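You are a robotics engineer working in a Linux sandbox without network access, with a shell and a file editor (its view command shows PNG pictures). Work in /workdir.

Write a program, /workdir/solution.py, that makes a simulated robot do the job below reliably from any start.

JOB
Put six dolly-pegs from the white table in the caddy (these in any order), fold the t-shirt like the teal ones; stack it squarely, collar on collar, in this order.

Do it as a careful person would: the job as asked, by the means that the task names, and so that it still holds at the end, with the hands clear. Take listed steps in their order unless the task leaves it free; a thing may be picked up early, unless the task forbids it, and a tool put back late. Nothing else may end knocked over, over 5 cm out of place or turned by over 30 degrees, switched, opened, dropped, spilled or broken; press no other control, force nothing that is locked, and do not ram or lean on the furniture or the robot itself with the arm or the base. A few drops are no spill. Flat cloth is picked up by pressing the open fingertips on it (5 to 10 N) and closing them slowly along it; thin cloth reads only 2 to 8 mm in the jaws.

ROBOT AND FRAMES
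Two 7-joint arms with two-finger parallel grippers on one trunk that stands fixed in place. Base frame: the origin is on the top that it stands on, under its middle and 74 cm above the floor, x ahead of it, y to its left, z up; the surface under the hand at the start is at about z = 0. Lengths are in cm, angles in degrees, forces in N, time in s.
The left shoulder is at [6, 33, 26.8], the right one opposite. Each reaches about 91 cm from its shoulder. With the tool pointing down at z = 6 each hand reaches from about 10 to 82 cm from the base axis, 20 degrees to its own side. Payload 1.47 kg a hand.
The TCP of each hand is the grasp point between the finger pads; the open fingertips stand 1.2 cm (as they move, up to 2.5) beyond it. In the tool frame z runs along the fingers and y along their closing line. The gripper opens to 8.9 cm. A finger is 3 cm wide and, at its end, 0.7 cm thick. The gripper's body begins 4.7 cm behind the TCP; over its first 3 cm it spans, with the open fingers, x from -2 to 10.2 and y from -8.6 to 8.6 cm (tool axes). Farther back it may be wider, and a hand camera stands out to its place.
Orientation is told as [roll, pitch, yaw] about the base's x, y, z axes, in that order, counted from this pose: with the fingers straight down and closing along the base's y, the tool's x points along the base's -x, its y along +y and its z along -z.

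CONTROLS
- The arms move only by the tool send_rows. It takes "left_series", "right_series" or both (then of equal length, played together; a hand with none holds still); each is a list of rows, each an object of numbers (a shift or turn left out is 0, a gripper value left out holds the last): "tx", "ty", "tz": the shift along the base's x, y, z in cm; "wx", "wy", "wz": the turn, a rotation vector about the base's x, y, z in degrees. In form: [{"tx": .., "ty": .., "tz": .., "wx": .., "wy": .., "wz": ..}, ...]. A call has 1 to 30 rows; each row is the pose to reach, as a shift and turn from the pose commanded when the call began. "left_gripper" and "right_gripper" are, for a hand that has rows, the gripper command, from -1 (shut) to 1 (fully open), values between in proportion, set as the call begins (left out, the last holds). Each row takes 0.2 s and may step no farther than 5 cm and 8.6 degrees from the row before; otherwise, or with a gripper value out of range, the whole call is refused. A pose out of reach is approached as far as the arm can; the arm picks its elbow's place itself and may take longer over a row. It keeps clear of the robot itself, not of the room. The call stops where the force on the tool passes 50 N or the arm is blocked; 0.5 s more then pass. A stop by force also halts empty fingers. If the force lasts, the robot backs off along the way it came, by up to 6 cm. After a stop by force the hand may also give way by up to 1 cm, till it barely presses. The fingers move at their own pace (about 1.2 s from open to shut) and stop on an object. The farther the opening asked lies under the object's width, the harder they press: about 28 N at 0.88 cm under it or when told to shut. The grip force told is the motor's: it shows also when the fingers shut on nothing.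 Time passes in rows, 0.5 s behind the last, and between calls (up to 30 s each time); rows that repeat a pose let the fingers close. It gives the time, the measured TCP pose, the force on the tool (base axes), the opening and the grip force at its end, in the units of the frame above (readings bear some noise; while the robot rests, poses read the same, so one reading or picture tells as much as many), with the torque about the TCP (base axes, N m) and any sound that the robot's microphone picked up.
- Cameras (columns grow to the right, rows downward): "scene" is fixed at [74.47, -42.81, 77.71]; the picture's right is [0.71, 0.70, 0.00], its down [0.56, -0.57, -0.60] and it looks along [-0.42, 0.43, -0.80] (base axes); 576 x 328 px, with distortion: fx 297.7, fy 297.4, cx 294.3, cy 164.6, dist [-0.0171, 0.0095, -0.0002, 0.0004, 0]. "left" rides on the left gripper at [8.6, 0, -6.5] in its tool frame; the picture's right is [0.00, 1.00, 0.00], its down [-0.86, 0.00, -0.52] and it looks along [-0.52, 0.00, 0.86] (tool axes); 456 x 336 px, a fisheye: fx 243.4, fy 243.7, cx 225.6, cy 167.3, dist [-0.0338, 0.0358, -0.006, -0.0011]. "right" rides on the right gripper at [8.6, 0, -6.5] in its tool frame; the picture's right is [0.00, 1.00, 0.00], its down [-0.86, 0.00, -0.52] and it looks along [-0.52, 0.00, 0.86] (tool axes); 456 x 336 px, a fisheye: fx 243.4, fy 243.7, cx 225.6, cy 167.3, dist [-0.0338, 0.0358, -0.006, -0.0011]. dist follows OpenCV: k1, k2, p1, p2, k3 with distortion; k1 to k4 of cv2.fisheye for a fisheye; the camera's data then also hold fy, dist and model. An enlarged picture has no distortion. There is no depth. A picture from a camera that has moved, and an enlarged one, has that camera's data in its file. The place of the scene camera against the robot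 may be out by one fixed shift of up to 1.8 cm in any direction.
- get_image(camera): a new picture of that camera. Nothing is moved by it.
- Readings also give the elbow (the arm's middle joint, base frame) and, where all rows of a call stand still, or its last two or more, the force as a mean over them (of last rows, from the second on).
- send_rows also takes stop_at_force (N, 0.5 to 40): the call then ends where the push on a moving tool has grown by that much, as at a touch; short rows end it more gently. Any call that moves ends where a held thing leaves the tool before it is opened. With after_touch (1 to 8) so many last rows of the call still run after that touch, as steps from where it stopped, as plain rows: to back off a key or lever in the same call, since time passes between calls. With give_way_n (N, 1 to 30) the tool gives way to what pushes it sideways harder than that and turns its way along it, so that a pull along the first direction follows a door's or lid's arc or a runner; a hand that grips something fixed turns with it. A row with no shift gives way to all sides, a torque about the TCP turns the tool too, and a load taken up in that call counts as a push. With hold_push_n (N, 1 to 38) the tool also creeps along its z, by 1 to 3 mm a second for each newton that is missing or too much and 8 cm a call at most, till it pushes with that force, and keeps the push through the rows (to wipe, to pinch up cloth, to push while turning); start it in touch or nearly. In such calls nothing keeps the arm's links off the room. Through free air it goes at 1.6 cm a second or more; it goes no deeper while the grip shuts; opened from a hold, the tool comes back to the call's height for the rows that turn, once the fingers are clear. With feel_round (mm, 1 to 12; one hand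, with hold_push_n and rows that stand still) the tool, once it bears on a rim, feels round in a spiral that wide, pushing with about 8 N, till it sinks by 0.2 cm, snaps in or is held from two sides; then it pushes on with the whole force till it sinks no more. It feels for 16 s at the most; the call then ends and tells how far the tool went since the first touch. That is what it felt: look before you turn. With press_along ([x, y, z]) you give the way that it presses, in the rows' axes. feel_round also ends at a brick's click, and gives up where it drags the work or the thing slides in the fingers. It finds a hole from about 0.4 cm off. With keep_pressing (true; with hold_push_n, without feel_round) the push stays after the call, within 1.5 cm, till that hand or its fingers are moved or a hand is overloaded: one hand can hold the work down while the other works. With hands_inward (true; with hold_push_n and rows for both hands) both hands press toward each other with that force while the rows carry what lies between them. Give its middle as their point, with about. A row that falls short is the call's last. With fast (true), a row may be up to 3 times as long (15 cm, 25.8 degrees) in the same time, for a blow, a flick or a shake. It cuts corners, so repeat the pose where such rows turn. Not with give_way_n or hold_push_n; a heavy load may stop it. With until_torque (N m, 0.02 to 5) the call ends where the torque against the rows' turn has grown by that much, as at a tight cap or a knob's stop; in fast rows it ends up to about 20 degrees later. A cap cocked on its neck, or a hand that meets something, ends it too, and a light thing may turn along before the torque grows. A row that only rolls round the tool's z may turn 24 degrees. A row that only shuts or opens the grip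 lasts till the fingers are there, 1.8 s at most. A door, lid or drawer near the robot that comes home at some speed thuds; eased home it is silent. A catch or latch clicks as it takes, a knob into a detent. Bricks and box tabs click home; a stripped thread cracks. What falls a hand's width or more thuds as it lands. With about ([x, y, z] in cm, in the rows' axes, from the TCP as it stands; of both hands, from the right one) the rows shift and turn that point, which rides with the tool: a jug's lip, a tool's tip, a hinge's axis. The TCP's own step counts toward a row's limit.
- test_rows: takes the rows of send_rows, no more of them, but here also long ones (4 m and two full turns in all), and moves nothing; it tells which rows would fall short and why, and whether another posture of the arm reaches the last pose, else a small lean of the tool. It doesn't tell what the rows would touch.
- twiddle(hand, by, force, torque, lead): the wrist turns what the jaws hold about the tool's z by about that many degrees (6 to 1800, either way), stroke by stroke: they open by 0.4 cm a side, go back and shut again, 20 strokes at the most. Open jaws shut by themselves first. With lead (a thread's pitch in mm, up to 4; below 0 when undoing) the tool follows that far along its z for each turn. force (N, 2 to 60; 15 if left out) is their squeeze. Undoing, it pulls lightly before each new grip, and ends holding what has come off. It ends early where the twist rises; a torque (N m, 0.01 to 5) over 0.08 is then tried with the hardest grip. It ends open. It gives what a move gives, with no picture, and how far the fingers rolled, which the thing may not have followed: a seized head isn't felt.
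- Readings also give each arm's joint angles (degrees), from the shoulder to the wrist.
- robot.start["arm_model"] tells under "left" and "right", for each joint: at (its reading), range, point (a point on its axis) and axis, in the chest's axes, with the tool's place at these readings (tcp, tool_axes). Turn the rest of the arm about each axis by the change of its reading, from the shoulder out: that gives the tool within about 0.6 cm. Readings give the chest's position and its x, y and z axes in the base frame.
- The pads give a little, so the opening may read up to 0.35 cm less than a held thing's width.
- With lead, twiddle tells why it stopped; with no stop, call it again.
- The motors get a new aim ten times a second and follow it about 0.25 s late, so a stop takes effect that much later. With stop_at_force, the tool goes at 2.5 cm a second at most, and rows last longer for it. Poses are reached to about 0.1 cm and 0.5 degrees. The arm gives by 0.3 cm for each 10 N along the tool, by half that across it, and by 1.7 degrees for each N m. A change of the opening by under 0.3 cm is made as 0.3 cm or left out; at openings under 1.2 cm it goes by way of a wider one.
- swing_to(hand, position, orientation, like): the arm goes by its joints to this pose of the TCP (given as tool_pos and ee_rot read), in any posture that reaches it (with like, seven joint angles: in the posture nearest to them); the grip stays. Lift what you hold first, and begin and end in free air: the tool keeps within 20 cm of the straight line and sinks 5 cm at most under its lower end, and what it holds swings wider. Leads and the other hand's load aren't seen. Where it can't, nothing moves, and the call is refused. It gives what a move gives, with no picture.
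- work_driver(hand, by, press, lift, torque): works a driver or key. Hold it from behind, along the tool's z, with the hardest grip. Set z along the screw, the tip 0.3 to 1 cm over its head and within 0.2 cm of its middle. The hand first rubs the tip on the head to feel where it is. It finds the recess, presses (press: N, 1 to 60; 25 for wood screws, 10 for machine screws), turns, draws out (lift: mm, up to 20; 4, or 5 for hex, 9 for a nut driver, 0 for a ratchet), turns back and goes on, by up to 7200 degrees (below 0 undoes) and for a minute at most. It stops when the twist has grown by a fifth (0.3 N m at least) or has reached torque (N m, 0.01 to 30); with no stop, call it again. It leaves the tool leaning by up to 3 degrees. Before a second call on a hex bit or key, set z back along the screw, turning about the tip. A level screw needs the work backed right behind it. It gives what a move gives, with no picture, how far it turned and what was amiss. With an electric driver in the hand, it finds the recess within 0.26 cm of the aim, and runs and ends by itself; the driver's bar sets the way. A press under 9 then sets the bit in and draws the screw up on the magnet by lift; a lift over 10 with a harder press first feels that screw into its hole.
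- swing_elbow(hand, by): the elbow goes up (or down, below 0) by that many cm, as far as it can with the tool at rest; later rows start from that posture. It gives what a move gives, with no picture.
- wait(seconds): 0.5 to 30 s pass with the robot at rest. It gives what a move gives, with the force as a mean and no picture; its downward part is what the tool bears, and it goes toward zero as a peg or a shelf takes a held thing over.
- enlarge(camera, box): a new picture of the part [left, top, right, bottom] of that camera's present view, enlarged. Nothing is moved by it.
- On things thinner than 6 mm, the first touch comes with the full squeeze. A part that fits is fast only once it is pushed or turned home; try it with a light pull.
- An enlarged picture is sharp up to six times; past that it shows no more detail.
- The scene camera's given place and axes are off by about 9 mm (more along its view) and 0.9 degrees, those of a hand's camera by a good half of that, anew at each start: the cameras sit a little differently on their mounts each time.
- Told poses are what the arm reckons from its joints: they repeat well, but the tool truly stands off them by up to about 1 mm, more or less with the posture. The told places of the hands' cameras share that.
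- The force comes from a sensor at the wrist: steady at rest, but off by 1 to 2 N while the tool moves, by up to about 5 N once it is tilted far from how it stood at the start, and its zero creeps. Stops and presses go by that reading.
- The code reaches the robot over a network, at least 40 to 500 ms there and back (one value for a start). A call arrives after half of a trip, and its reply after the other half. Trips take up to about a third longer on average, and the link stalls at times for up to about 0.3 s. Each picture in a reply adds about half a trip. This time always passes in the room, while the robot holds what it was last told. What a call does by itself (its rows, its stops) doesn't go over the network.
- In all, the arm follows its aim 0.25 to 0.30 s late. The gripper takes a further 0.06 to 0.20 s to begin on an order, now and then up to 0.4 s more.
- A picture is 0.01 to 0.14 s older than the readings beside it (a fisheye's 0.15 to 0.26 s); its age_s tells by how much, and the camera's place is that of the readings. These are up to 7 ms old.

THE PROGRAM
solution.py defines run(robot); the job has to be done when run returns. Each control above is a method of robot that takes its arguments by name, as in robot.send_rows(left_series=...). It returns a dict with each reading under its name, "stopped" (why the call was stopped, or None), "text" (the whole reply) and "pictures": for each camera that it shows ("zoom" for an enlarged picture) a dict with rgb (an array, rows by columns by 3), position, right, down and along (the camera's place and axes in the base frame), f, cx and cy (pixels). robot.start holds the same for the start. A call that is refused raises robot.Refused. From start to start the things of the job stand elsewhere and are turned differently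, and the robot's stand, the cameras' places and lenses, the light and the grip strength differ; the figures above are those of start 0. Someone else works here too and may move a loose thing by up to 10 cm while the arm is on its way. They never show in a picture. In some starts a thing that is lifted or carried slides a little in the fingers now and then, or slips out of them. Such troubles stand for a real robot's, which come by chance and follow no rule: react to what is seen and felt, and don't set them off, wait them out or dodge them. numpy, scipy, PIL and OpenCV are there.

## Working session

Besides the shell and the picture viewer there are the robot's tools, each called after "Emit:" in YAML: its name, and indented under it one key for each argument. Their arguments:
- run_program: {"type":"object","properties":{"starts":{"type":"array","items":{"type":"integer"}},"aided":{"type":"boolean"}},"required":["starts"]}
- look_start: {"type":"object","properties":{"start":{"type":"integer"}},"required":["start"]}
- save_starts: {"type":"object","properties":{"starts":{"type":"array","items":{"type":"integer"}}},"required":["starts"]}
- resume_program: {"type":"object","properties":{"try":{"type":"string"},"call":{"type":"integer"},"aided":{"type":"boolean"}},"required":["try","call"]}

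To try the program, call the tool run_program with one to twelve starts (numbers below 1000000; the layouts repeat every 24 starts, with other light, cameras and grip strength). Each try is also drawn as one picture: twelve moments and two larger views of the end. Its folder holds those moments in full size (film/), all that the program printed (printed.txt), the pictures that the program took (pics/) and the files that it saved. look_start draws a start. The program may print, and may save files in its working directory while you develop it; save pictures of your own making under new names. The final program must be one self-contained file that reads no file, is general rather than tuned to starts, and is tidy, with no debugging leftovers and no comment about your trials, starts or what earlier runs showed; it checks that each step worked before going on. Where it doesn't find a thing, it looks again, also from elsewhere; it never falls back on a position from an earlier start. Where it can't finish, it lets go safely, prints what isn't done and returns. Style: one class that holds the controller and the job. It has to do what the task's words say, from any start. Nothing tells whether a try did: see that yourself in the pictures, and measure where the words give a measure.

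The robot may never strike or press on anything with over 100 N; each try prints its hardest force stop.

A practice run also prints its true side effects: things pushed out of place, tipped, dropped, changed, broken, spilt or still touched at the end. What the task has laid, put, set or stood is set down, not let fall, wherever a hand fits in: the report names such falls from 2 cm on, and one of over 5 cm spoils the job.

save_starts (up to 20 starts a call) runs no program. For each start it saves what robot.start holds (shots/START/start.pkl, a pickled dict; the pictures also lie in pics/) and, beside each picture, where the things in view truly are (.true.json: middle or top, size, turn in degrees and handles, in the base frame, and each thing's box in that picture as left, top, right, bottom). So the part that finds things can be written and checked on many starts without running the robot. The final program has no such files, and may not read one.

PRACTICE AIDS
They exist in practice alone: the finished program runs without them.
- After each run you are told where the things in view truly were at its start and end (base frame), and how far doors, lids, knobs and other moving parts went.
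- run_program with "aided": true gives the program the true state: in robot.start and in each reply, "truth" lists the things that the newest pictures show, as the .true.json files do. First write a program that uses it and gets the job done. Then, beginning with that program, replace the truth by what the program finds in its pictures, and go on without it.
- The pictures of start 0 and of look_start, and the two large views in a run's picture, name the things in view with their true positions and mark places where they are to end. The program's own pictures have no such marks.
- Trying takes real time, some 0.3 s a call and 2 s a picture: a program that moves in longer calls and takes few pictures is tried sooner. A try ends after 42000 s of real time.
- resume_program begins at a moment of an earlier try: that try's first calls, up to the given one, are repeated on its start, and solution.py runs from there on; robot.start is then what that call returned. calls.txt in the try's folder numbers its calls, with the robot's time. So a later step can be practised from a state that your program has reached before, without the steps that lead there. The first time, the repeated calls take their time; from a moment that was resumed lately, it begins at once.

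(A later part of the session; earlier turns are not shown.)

View /tmp/o2.png

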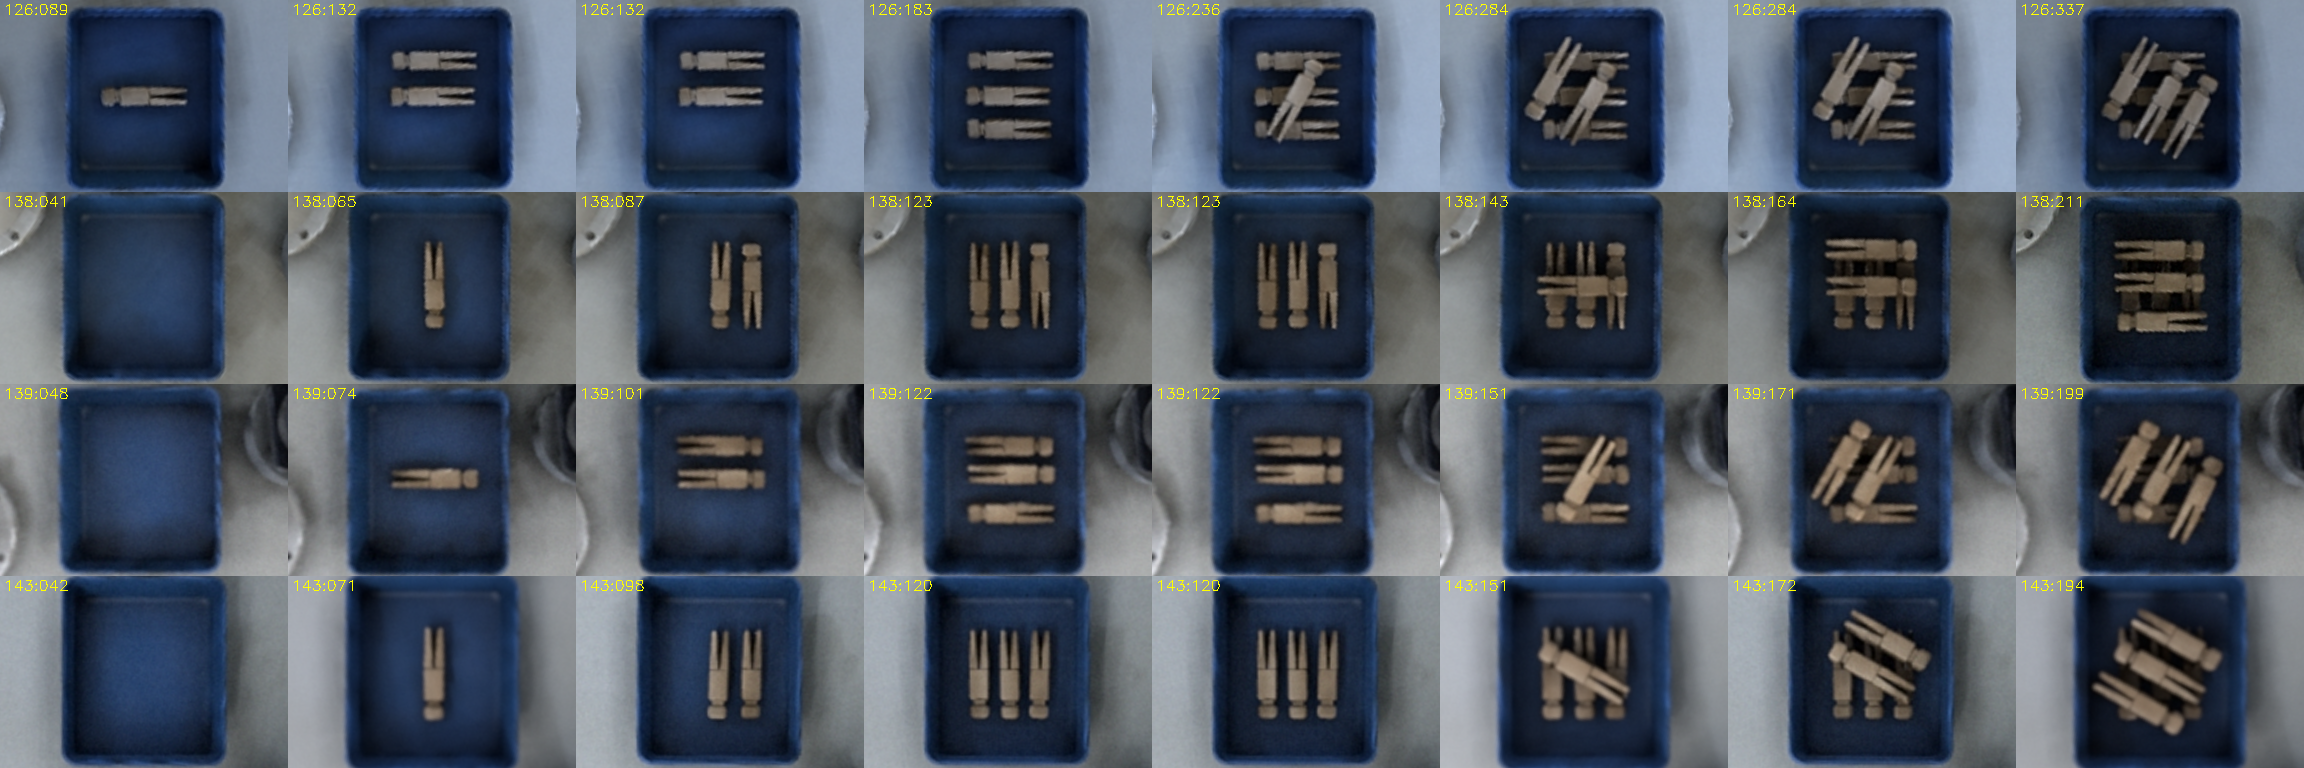

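```bash
cd /workdir && sed -n 1,560p solution.py
```

```text
"""Puts the dolly-pegs in the caddy, folds the t-shirt and stacks it on the teal pile.

Lengths are in cm and angles in degrees, in the base frame. A pose is
[x, y, z, yaw, pitch, roll] of the point between a hand's fingertips; at a positive
pitch the wrist leans away from the hand's camera. A place is [x, y, heading] on the
table; a garment's heading runs from its collar to its other end.

The shirt is folded with both hands in two moves. Lifted along one side and laid down
in a zigzag, it becomes a strip with both sides tucked under. Lifted across its middle
and laid onto the pile, the strip is halved. The right hand cannot reach the pile, so
the pile is slid nearer for this and slid back afterwards.
"""

from contextlib import suppress
from itertools import chain, product
from types import SimpleNamespace

import cv2
import numpy as np
from scipy.optimize import least_squares
from scipy.spatial import ConvexHull, cKDTree
from scipy.spatial.transform import Rotation

LEFT, RIGHT = HANDS = ("left", "right")
OTHER = {LEFT: RIGHT, RIGHT: LEFT}
SIDE = {LEFT: 1, RIGHT: -1}

TOOL_DOWN = np.diag([-1.0, 1.0, -1.0])  # tool axes when the fingers point straight down
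TIP = 2.5  # fingertips beyond the TCP
FULL_OPENING = 8.9
CAMERA = np.array([8.6, 0.0, -9.0])  # from the fingertips, in tool axes
CLEAR_ROWS = 198  # picture rows that the fingers never cover
ELBOW_LIMIT = -8.0  # the elbows stay ahead of this x, off the wall behind the robot

# The hand as balls: x, y, z from the fingertips in tool axes, and radius.
HAND_BALLS = np.array([
    [0, 0, -3, 2.6], [0, 3, -9, 3.2], [0, -3, -9, 3.2], [0, 2.3, -14, 3.5],
    [0, -2.3, -14, 3.5], [-2.7, 0, -13, 2.8], [8.6, 0, -9.5, 2.8], [0, 0, -21, 4.5],
    [0, 0, -28, 4.5]])

PEG_COUNT = 6
PEG_LENGTH, PEG_WIDTH = 7.6, 1.6
CADDY_HEIGHT, CADDY_FLOOR = 5.0, 0.4
PILE_SIZE, PILE_HEIGHT = np.array([22.9, 18.9]), 4.2
PUSH_SCATTER = np.array([1.8, 0, 4])  # how far a pushed pile may stray from its planned place
NEAT = 2.5  # how far the folded shirt's size and edges may be from the pile's

PINCH_FORCE = 8
# A wrist this far from its arm's base is rolled by so much, outward when near and inward when far.
LEAN_RADII, LEANS = (20, 42, 50, 72), (38, 0, 0, -38)

# Folding the sides under.
STRIP_WIDTH = 16.3  # between the two folds, whose rounding adds to it
SHOULDER_IN, HEM_IN = 4.5, 2.0  # the holds, from the shirt's ends
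SIDE_OPENING, SIDE_FOLD = 3.5, 0.29  # the jaws before the pinch, and at least on two layers
SIDE_STRETCH = 0.5

# Halving the strip.
MIDDLE = 1.0  # the fold from the strip's centre, so that the collar half covers the hem
LEFT_IN, RIGHT_IN = 2.0, 3.6  # the holds, from the strip's edges
SLANT = 33  # of the right hand, for its reach and for room between the hands
MIDDLE_OPENING, MIDDLE_FOLD = 6.3, 0.55  # the jaws before the pinch, and at least on four layers
# The hanging ends tend to flare, most at the edge by which the shirt was first lifted. Against this
# the hands close in a little, the one at that edge tilts inward, and the fold is set slightly askew.
MIDDLE_SLACK, TUCK, SKEW = 0.45, 4, {-1: -2.1, 1: -1.2}
# The way of the hands along, across and above the pile's top.
LAY_ALONG, LAY_ACROSS, LAY_HEIGHT = np.array([[-12.5, 0.4, 22.2], [-11.5, 0.4, 19.2], [8.5, 0.0, 1.8]]).T


def unit(angle):
    """The unit vector of a heading, or one for each of many."""
    return np.stack([np.cos(np.radians(angle)), np.sin(np.radians(angle))], -1)


def bearing(vector):
    return np.degrees(np.arctan2(vector[..., 1], vector[..., 0]))


def wrap(angle, period=360):
    return (angle + period / 2) % period - period / 2


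def beside(place, along, across=0.0):
    """The point that lies so far along and to the left of a place's heading."""
    heading = place[..., 2]
    return (place[..., :2] + np.expand_dims(along, -1) * unit(heading)
            + np.expand_dims(across, -1) * unit(heading + 90))


def advanced(place, along):
    """The place that lies so far along a place's heading."""
    return np.concatenate([beside(place, along), place[..., 2:]], -1)


def relative(place, points):
    """Points as distances along and to the left of a place's heading."""
    offset, heading = points - place[..., :2], place[..., 2]
    return np.stack([(offset * unit(heading)).sum(-1), (offset * unit(heading + 90)).sum(-1)], -1)


def spread(place, size):
    """The corners, the middles of the sides and the centre of a rectangle."""
    along, across = np.array(list(product((-0.5, 0, 0.5), repeat=2))).T
    return beside(place[..., None, :], size[0] * along, size[1] * across)


def gap(place, size, points):
    """How far points lie outside a rectangle; negative inside it."""
    beyond = np.abs(relative(place, points)) - np.asarray(size) / 2
    return np.linalg.norm(np.maximum(beyond, 0), axis=-1) + np.minimum(beyond.max(-1), 0)


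def apart(place, size, other_place, other_size):
    """The distance between two rectangles; negative where they overlap."""
    return np.minimum(gap(place[..., None, :], size, spread(other_place, other_size)).min(-1),
                      gap(other_place[..., None, :], other_size, spread(place, size)).min(-1))


def pose(xy, z, yaw, pitch=0.0, roll=0.0):
    """One pose, or an array of them if the arguments are arrays."""
    xy = np.asarray(xy, float)
    return np.stack(np.broadcast_arrays(xy[..., 0], xy[..., 1], z, yaw, pitch, roll), -1)


def turn_of(poses):
    return Rotation.from_euler("ZXY", poses[..., [3, 5, 4]], degrees=True)


def tcp_of(poses):
    return poses[..., :3] + turn_of(poses).apply([0, 0, TIP])


def raised(poses, height):
    return poses + [0, 0, height, 0, 0, 0]


def withdrawn(poses, distance):
    """Poses drawn back along the fingers."""
    back = turn_of(poses.reshape(-1, 6)).apply([0, 0, distance]).reshape(*poses.shape[:-1], 3)
    return poses + np.concatenate([back, np.zeros_like(back)], -1)


class Laundry:
    """The controller and the job. A step that cannot be done raises RuntimeError."""

    def __init__(self, robot):
        self.robot = robot
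        self.now = robot.start
        self.arms = {}
        for hand in HANDS:
            arm = {key: np.array(value, float) for key, value in robot.start["arm_model"][hand].items()}
            for key in ("point", "tcp"):
                arm[key] += robot.start["chest position"]
            self.arms[hand] = SimpleNamespace(**arm)
        self.base = {hand: self.arms[hand].point[0, :2] for hand in HANDS}
        # The arms' columns and the trunk as balls.
        self.posts = np.array(
            [[*self.base[hand], z, 5.0] for hand in HANDS for z in range(2, 31, 4)]
            + [[0, 0, z, 2.5] for z in range(12, 70, 3)]
            + [[0, 0, 2, 4.5], [0, 0, 6, 4.5], [5, 0, 10.5, 3], [-5, 0, 10.5, 3.5]])
        self.mount = {hand: np.zeros(6) for hand in HANDS}
        self.parked, self.holding = set(), set()
        self.seen = {}
        self.table_marks = list(self.base.values())
        self.pegs = []
        self.pegs_in = 0
        self.layers = []
        self.side = -1  # the side of its heading by which the shirt is lifted
        self.pile_home = None

    # ---------------------------------------------------------------- kinematics

    def linkage(self, hand, angles):
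        """Joint points, joint axes, TCP and tool axes for rows of joint angles."""
        arm = self.arms[hand]
        turn, shift = np.tile(np.eye(3), (len(angles), 1, 1)), np.zeros(3)
        points, axes = [], []
        for point, axis, change in zip(arm.point, arm.axis, (angles - arm.at).T):
            points.append(turn @ point + shift)
            axes.append(turn @ axis)
            turn = turn @ Rotation.from_rotvec(np.outer(np.radians(change), axis)).as_matrix()
            shift = points[-1] - turn @ point
        return np.stack(points, 1), np.stack(axes, 1), turn @ arm.tcp + shift, turn @ arm.tool_axes.T

    def postures(self, hand, poses):
        """Elbow-up joint angles for rows of poses, and by how much each misses its pose."""
        arm = self.arms[hand]
        goal, goal_axes = tcp_of(poses), turn_of(poses).as_matrix() @ TOOL_DOWN
        azimuth = bearing(withdrawn(poses, 25)[:, :2] - self.base[hand])
        sense = np.sign(arm.axis[0, 2])
        angles = np.tile([0.0, 0, 0, 110, 0, 70, 0], (len(poses), 1))
        angles[:, 0] = sense * azimuth
        angles[:, 6] = sense * wrap(180 + azimuth - poses[:, 3])
        for _ in range(14):
            points, axes, tcp, tool = self.linkage(hand, angles)
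            twist = Rotation.from_matrix(goal_axes @ tool.transpose(0, 2, 1)).as_rotvec()
            error = np.hstack([goal - tcp, 20 * twist])
            slopes = np.concatenate([np.cross(axes, tcp[:, None] - points), 20 * axes], 2)
            slopes[:, 2] = 0
            step = np.linalg.solve(slopes @ slopes.transpose(0, 2, 1) + np.eye(7),
                                   slopes @ error[..., None])[..., 0]
            step /= np.maximum(1, np.abs(step).max(1, keepdims=True) / 0.4)
            angles = np.clip(angles + np.degrees(step), *arm.range.T)
        return angles, np.linalg.norm(error, axis=1)

    def body(self, hand, angles):
        """An arm as balls, from the upper arm to the fingers."""
        points, _, tcp, tool = self.linkage(hand, angles)
        links = [points[:, 1] * 0.5 + points[:, 2] * 0.5, points[:, 2]]
        links += [points[:, 3] * (1 - part) + points[:, 4] * part for part in np.linspace(0, 1, 6)]
        balls = tcp[:, None] + (HAND_BALLS[:, :3] + [0, 0, TIP]) @ tool.transpose(0, 2, 1)
        radii = np.r_[7, 7, 7, 7, 6, 5, 5, 5, HAND_BALLS[:, 3]]
        return np.concatenate([np.stack(links, 1), balls], 1), radii

    def ease(self, ways):
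        """The room in cm that ways leave to the arms' limits, the robot itself and the wall.

        ways holds rows of poses, or an array of such rows, for one hand or for both alike.
        """
        rooms, bodies = [], []
        for hand, poses in ways.items():
            angles, miss = self.postures(hand, poses.reshape(-1, 6))
            balls, radii = self.body(hand, angles)
            low, high = self.arms[hand].range.T
            wrist = angles[:, 6].reshape(poses.shape[:-1])
            wound = np.abs(np.unwrap(wrist, period=360) - wrist).ravel() > 180
            to_posts = np.linalg.norm(balls[:, 5:, None] - self.posts[:, :3], axis=3)
            rooms += [np.where((miss > 0.2) | wound, -1, np.inf),
                      (np.minimum(angles - low, high - angles).min(1) - 3) / 3,
                      (angles[:, 3] - 38) / 4,
                      balls[:, 1, 0] - ELBOW_LIMIT,
                      (to_posts - radii[5:, None] - self.posts[:, 3]).min((1, 2))]
            bodies.append(balls)
        if len(bodies) == 2:
            between = np.linalg.norm(bodies[0][:, :, None] - bodies[1][:, None], axis=3)
            rooms.append((between - radii - radii[:, None]).min((1, 2)) + 1)
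        else:  # the parked arm's shoulder and upper arm, whichever way they stand
            aside = np.linalg.norm(balls[..., :2] - self.base[OTHER[hand]], axis=2) - 8
            rooms.append((np.hypot(aside.clip(0), (27 - balls[..., 2]).clip(0)) - radii - 5).min(1))
        return np.min(rooms, 0).reshape(poses.shape[:-1]).min(-1)

    # -------------------------------------------------------------------- motion

    def pose_of(self, hand):
        turn = Rotation.from_euler("xyz", self.now[hand + "_ee_rot"], degrees=True)
        yaw, roll, pitch = turn.as_euler("ZXY", degrees=True)
        return np.r_[self.now[hand + "_tool_pos"] - turn.apply([0, 0, TIP]), yaw, pitch, roll]

    def opening(self, hand):
        return self.now[hand + "_gripper_width"]

    def send(self, rows, opening=None, **options):
        for hand, series in rows.items():
            options[hand + "_series"] = series
            if opening is not None:
                options[hand + "_gripper"] = float(2 * opening / FULL_OPENING - 1)
            self.parked.discard(hand)
        self.now = self.robot.send_rows(**options)
        return not self.now["stopped"]

    def grip(self, hands, opening, rows=1, **options):
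        return self.send({hand: [{}] * rows for hand in hands}, opening, **options)

    def release(self, hands, opening):
        """Opens hands that hold something, again if a stop halted the fingers."""
        self.holding.difference_update(hands)
        for _ in range(3):
            if self.grip(hands, opening):
                break

    def move(self, ways, step=4.0, **options):
        """Moves hands in straight lines through their poses; False if the move was stopped."""
        paths = {}
        for hand, way in ways.items():
            paths[hand] = np.vstack([self.pose_of(hand), way])
            paths[hand][:, 3] = np.unwrap(paths[hand][:, 3], period=360)
        legs = np.diff(list(paths.values()), axis=1)
        counts = np.maximum(np.linalg.norm(legs[..., :3], axis=2) / step,
                            np.linalg.norm(legs[..., 3:], axis=2) / 6)
        marks = np.r_[0, np.cumsum(np.maximum(np.ceil(counts.max(0)), 1))]
        for first in range(0, int(marks[-1]), 30):
            ticks = np.arange(first, min(first + 30, marks[-1]) + 1)
            rows = {}
            for hand, path in paths.items():
                poses = np.column_stack([np.interp(ticks, marks, column) for column in path.T])
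                tcp, turn = tcp_of(poses), turn_of(poses)
                shifts = np.hstack([tcp[1:] - tcp[0], (turn[1:] * turn[0].inv()).as_rotvec(degrees=True)])
                rows[hand] = [dict(zip(("tx", "ty", "tz", "wx", "wy", "wz"), map(float, shift)))
                              for shift in shifts]
            if not self.send(rows, **options):
                return False
        return True

    def swing_straight(self, hand, goal):
        """One swing by the joints, unless it would take the elbow too far back; True if it arrived."""
        angles = self.postures(hand, goal[None])[0][0]
        elbow = self.linkage(hand, np.linspace(self.now[hand + "_joint angles"], angles, 12))[0][:, 2, 0]
        if elbow.min() < min(elbow[0], ELBOW_LIMIT) - 2:
            return False
        try:
            self.now = self.robot.swing_to(
                hand=hand, position=tcp_of(goal).tolist(), like=angles.tolist(),
                orientation=turn_of(goal).as_euler("xyz", degrees=True).tolist())
        except self.robot.Refused:
            return False
        self.parked.discard(hand)
        return np.linalg.norm(self.pose_of(hand)[:3] - goal[:3]) < 1.5

    def open_pose(self, hand, azimuth):
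        """A pose well above the table with the arm unfolded."""
        return pose(self.base[hand] + 38 * unit(azimuth), 28, 180 + azimuth)

    def swing(self, hand, goal):
        """Takes a hand through free air to a pose, if need be by way of open poses; True if it arrived."""
        here = self.pose_of(hand)
        if here[2] < 9:
            self.move({hand: withdrawn(here, 11 - here[2])})
        for end in (here, goal):
            if self.swing_straight(hand, goal):
                return True
            azimuth = bearing(withdrawn(end, 25)[:2] - self.base[hand])
            self.swing_straight(hand, self.open_pose(hand, np.clip(azimuth, -58, 58)))
        return self.swing_straight(hand, goal)

    def park(self, hand):
        """Puts a hand up and out to its own side."""
        if hand not in self.parked and self.swing(hand, self.open_pose(hand, 40 * SIDE[hand])):
            self.parked.add(hand)

    def go_alone(self, hand, goal):
        self.park(OTHER[hand])
        return self.swing(hand, goal)

    # -------------------------------------------------------------------- vision

    def picture(self, hand):
        picture = self.robot.get_image(camera=hand)["pictures"][hand]
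        return self.classify(hand, picture)

    @staticmethod
    def classify(hand, picture):
        """Adds a mask for each kind of thing, at twice the size, by its colour against the table's."""
        rgb = cv2.GaussianBlur(cv2.resize(picture["rgb"].astype(np.float32), None, fx=2, fy=2), (0, 0), 1.4)
        sample = rgb[::6, ::6].reshape(-1, 3)
        grey = sample[sample.min(1) > 0.72 * sample.max(1)]
        white = np.median(grey[grey.sum(1) >= 0.8 * np.percentile(grey.sum(1), 95)], 0)
        tone = np.log((rgb + 4) / (white + 4))
        red, blue, light = tone[..., 0] - tone[..., 1], tone[..., 2] - tone[..., 1], tone.mean(2)
        shirt = (red > 0.19) & (red - blue > 0.44)
        vivid = cv2.dilate((red - blue > 0.72).astype(np.uint8), np.ones((11, 11))) > 0
        masks = {
            "shirt": shirt,
            "print": (red > 0.25) & (blue > -0.1),
            "purple": (red > 0.15) & (blue > 0.1),
            "pile": (red < -0.28) & (blue < 0.2) & (blue > -0.15),
            "caddy": (red < -0.17) & (blue > 0.22) & (blue - red > 0.42),
            "peg": (red > 0.04) & (blue < -0.05) & (red - blue > 0.15) & (light > -1.1) & ~vivid,
            "table": (np.abs(red) < 0.08) & (np.abs(blue) < 0.12) & (light > -0.55)}
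        return dict(picture, hand=hand, **{kind: mask.astype(np.uint8) for kind, mask in masks.items()})

    def on_plane(self, picture, pixels, z, mount=None):
        """Where the rays through mask pixels meet the level z."""
        mount = self.mount[picture["hand"]] if mount is None else mount
        axes = np.array([picture["right"], picture["down"], picture["along"]], float).T
        eye = picture["position"] + axes @ mount[:3]
        axes = axes @ Rotation.from_rotvec(mount[3:], degrees=True).as_matrix()
        flat = (pixels / 2 - 0.25 - [picture["cx"], picture["cy"]]) / [picture["f"], picture["fy"]]
        radius = np.linalg.norm(flat, axis=1) + 1e-9
        slopes = np.linspace(0, 1.3, 200)
        slope = np.interp(radius, slopes * np.polyval([*picture["dist"][::-1], 1], slopes ** 2), slopes)
        rays = np.column_stack([flat * (np.sin(slope) / radius)[:, None], np.cos(slope)]) @ axes.T
        return eye[:2] + rays[:, :2] * (z - eye[2]) / np.minimum(rays[:, 2:], -0.05)

    def blobs(self, picture, kind, z, least, most):
        """Patches of one kind whose area at the level z lies between least and most."""
        mask = cv2.morphologyEx(picture[kind], cv2.MORPH_CLOSE, np.ones((5, 5)))
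        for contour in cv2.findContours(mask, cv2.RETR_EXTERNAL, cv2.CHAIN_APPROX_NONE)[0]:
            if len(contour) < 30:
                continue
            pixels = contour[:, 0]
            outline = self.on_plane(picture, pixels, z)
            moments = cv2.moments(outline.astype(np.float32))
            if least < moments["m00"] < most:
                whole = (pixels.min() > 2 and pixels[:, 0].max() < mask.shape[1] - 3
                         and pixels[:, 1].max() < 2 * CLEAR_ROWS)
                yield SimpleNamespace(
                    pixels=pixels, outline=outline, area=moments["m00"], whole=whole,
                    centre=np.array([moments["m10"], moments["m01"]]) / moments["m00"])

    def fit_box(self, picture, blob, bottom, top):
        """Gives a blob the place and size (length, width) of the upright box that it shows."""
        layers = [self.on_plane(picture, blob.pixels, z) for z in (top, bottom)]
        _, (first, second), angle = cv2.minAreaRect(layers[0].astype(np.float32))
        frame = np.array([0, 0, wrap(angle + 90 * (second > first), 180)])
        layers = relative(frame, np.array(layers))
        low, high = layers.min(1).max(0), layers.max(1).min(0)
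        blob.place = np.r_[beside(frame, *(low + high) / 2), frame[2]]
        blob.size = high - low
        return blob

    @staticmethod
    def zones(picture, blob):
        """Masks of a blob's inside and of a ring around it."""
        inside = cv2.fillConvexPoly(np.zeros_like(picture["peg"]), cv2.convexHull(blob.pixels), 1)
        brush = np.ones([2 * int(0.3 * np.sqrt(inside.sum())) + 7] * 2)
        margin = cv2.dilate(inside, brush)
        return inside > 0, cv2.dilate(margin, brush) > margin

    def spot_peg(self, picture):
        """Peg-sized wooden things with bare table, or the shirt, around them."""
        for blob in self.blobs(picture, "peg", PEG_WIDTH / 2, 4, 24):
            length, width = self.fit_box(picture, blob, 0.4, 1.3).size
            _, ring = self.zones(picture, blob)
            blob.on_cloth = picture["shirt"][ring].mean() > 0.3
            if (abs(length - PEG_LENGTH) < 1.6 and width < 2.8
                    and (picture["table"] | picture["shirt"])[ring].mean() > 0.5):
                yield blob

    def spot_caddy(self, picture):
        """The caddy on the white table, and the share of it that its contents cover."""
        for blob in self.blobs(picture, "caddy", CADDY_HEIGHT, 90, 400):
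            inside, ring = self.zones(picture, blob)
            blob.contents = 1 - picture["caddy"][inside].mean()
            self.fit_box(picture, blob, 0.5, CADDY_HEIGHT)
            # A held peg may hide a corner.
            blob.outline = np.vstack([blob.outline, spread(blob.place, blob.size)])
            if blob.size[0] < 22 and picture["table"][ring].mean() > 0.2:
                yield blob

    def spot_pile(self, picture):
        """The pile; its collar end is the one with a notch."""
        for blob in self.blobs(picture, "pile", PILE_HEIGHT, 250, 700):
            self.fit_box(picture, blob, 1.0, PILE_HEIGHT - 0.5)
            along, across = relative(blob.place, blob.outline).T
            middle = along[np.abs(across) < 2]
            if (along.max() - middle.max()) - (middle.min() - along.min()) > 0.6:
                blob.place[2] += 180
            yield blob

    def spot_shirt(self, picture):
        """The spread shirt: its heading is its line of symmetry, away from the sleeves."""
        for blob in self.blobs(picture, "shirt", 0.3, 1000, 3000):
            outline = cKDTree(blob.outline)

            def mismatch(heading):
                frame = np.r_[blob.centre, heading]
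                along, across = relative(frame, blob.outline[::4]).T
                return outline.query(beside(frame, along, -across))[0].mean()

            heading = min(np.arange(-90, 90, 4), key=mismatch)
            frame = np.r_[blob.centre, min(heading + np.arange(-3, 3, 0.2), key=mismatch)]
            along, across = relative(frame, blob.outline).T
            if along[np.abs(across) > 0.9 * across.max()].mean() > 0:
                frame[2] += 180
                along, across = -along, -across
            blob.place = np.r_[beside(frame, (along.min() + along.max()) / 2), frame[2]]
            blob.size = np.array([np.ptp(along), np.ptp(across)])
            yield blob

    def spot_strip(self, picture):
        """The shirt with its sides folded under, centred on its waist."""
        for blob in self.blobs(picture, "shirt", 0.8, 450, 1400):
            self.fit_box(picture, blob, 0.6, 1.0)
            along, across = relative(blob.place, blob.outline).T
            edges = [np.median(across[(np.abs(along) < 4) & (across * side > 0)]) for side in (-1, 1)]
            blob.place[:2], blob.waist = beside(blob.place, 0.0, np.mean(edges)), np.ptp(edges)
            yield blob

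    def spot_stack(self, picture):
        """The folded shirt on top of the pile."""
        for blob in self.blobs(picture, "shirt", PILE_HEIGHT + 1.5, 200, 900):
            yield self.fit_box(picture, blob, PILE_HEIGHT + 0.5, PILE_HEIGHT + 1.5)

    def spot_print(self, picture):
        """The purple patch on the shirt's chest."""
        for blob in self.blobs(picture, "print", 0.4, 15, 45):
            inside, ring = self.zones(picture, blob)
            if picture["purple"][inside].mean() > 0.5 and picture["shirt"][ring].mean() > 0.5:
                yield blob

    def viewpoints(self, hand, target, height, turn=180, aside=0.0):
        """Reachable poses that show a point of the table, the most nearly overhead first.

        turn is the hand's yaw from the arm's own direction; aside is how far, in camera
        heights, the camera stands to one side of the point.
        """
        azimuth = bearing(target - self.base[hand])
        yaw = azimuth + turn
        out, lower, tilt = np.array(list(product(np.arange(-28, 29, 4), (1, 0.85, 0.7), (0, -8)))).T
        eye = target + np.outer(out, unit(azimuth)) + aside * height * unit(yaw + 90)
        ahead = (target - eye) @ unit(yaw)
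        pitch = 17 + tilt - np.degrees(np.arctan2(ahead, height * lower))
        poses = pose(eye, height * lower, yaw, pitch)
        poses[:, :3] -= turn_of(poses).apply(TOOL_DOWN @ CAMERA)
        usable = ((self.ease({hand: poses[:, None]}) > 0.5) & (poses[:, 2] > 9) & (np.abs(out) < 0.9 * height)
                  & ((poses[:, :2] - self.base[hand]) @ unit(azimuth) > 10))
        order = np.argsort(np.abs(out) + 40 * (1 - lower) - tilt / 2)
        return poses[order[usable[order]]]

    def look(self, hand, target, height, **options):
        """A picture of a point of the table, or None if the hand cannot get one."""
        if self.opening(hand) < FULL_OPENING - 1 and hand not in self.holding:
            self.grip([hand], FULL_OPENING)
        for viewpoint in self.viewpoints(hand, target, height, **options)[:3]:
            if self.go_alone(hand, viewpoint):
                return self.picture(hand)
        return None

    @staticmethod
    def nearest(blobs, point, within):
        near = [blob for blob in blobs if np.linalg.norm(blob.centre - point) < within]
        return min(near, key=lambda blob: np.linalg.norm(blob.centre - point), default=None)

    def measure(self, kind, near, height, hand=LEFT, yaw=None):
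        """Looks from above at a thing until it is seen whole.

        near is a point, or a place whose heading tells which way round the thing lies.
        """
        target = near[:2]
        for eye, turn, scale in ((hand, 0, 1), (hand, 0, 1.1), (hand, -40, 1.2), (OTHER[hand], 0, 1.1),
                                 (hand, 40, 1.2), (OTHER[hand], -40, 1.2)):
            turn += 180 if yaw is None else yaw - bearing(target - self.base[eye])
            picture = self.look(eye, target, height * scale, turn=turn)
            blob = picture and self.nearest(getattr(self, "spot_" + kind)(picture), target, 22)
            if blob and blob.whole:
                if len(near) == 3:
                    quarters = round((near[2] - blob.place[2]) / 90)
                    blob.place[2] += 90 * quarters
                    blob.size = np.roll(blob.size, quarters)
                self.seen[kind] = blob
                return blob
            if blob:
                target = blob.centre
        raise RuntimeError(f"the {kind} could not be seen")

    def in_place(self, hand, kind, top):
        """Whether a thing, as a hand sees it now, still lies within the outline last measured."""
        picture, hull = self.picture(hand), ConvexHull(self.seen[kind].outline).equations
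        mask = picture["shirt" if kind in ("strip", "stack") else kind]
        contours = cv2.findContours(mask, cv2.RETR_EXTERNAL, cv2.CHAIN_APPROX_NONE)[0]
        if not contours:
            return False
        pixels = max(contours, key=cv2.contourArea)[:, 0]
        outside = np.min([(self.on_plane(picture, pixels, z) @ hull[:, :2].T + hull[:, 2]).max(1)
                          for z in np.linspace(0, top, 6)], 0)
        return np.mean(outside > 1.0) < 0.03

    def calibrate(self, hand):
        """Finds how a hand's camera sits on its mount from several views of the shirt's print."""
        target, sights = self.seen["print"].centre, []
        for turn, height, aside in ((100, 21, 0), (110, 42, 0.4), (180, 42, -0.4),
                                    (180, 21, 0.4), (260, 21, -0.2), (250, 42, 0.2)):
            picture = self.look(hand, target, height, turn=turn, aside=aside)
            blob = picture and self.nearest(self.spot_print(picture), target, 5)
            if blob and blob.whole:
                sights.append((picture, blob))
        if len(sights) >= 3:
            self.mount[hand] = self.fit_mount(sights)

    def fit_mount(self, sights):
```

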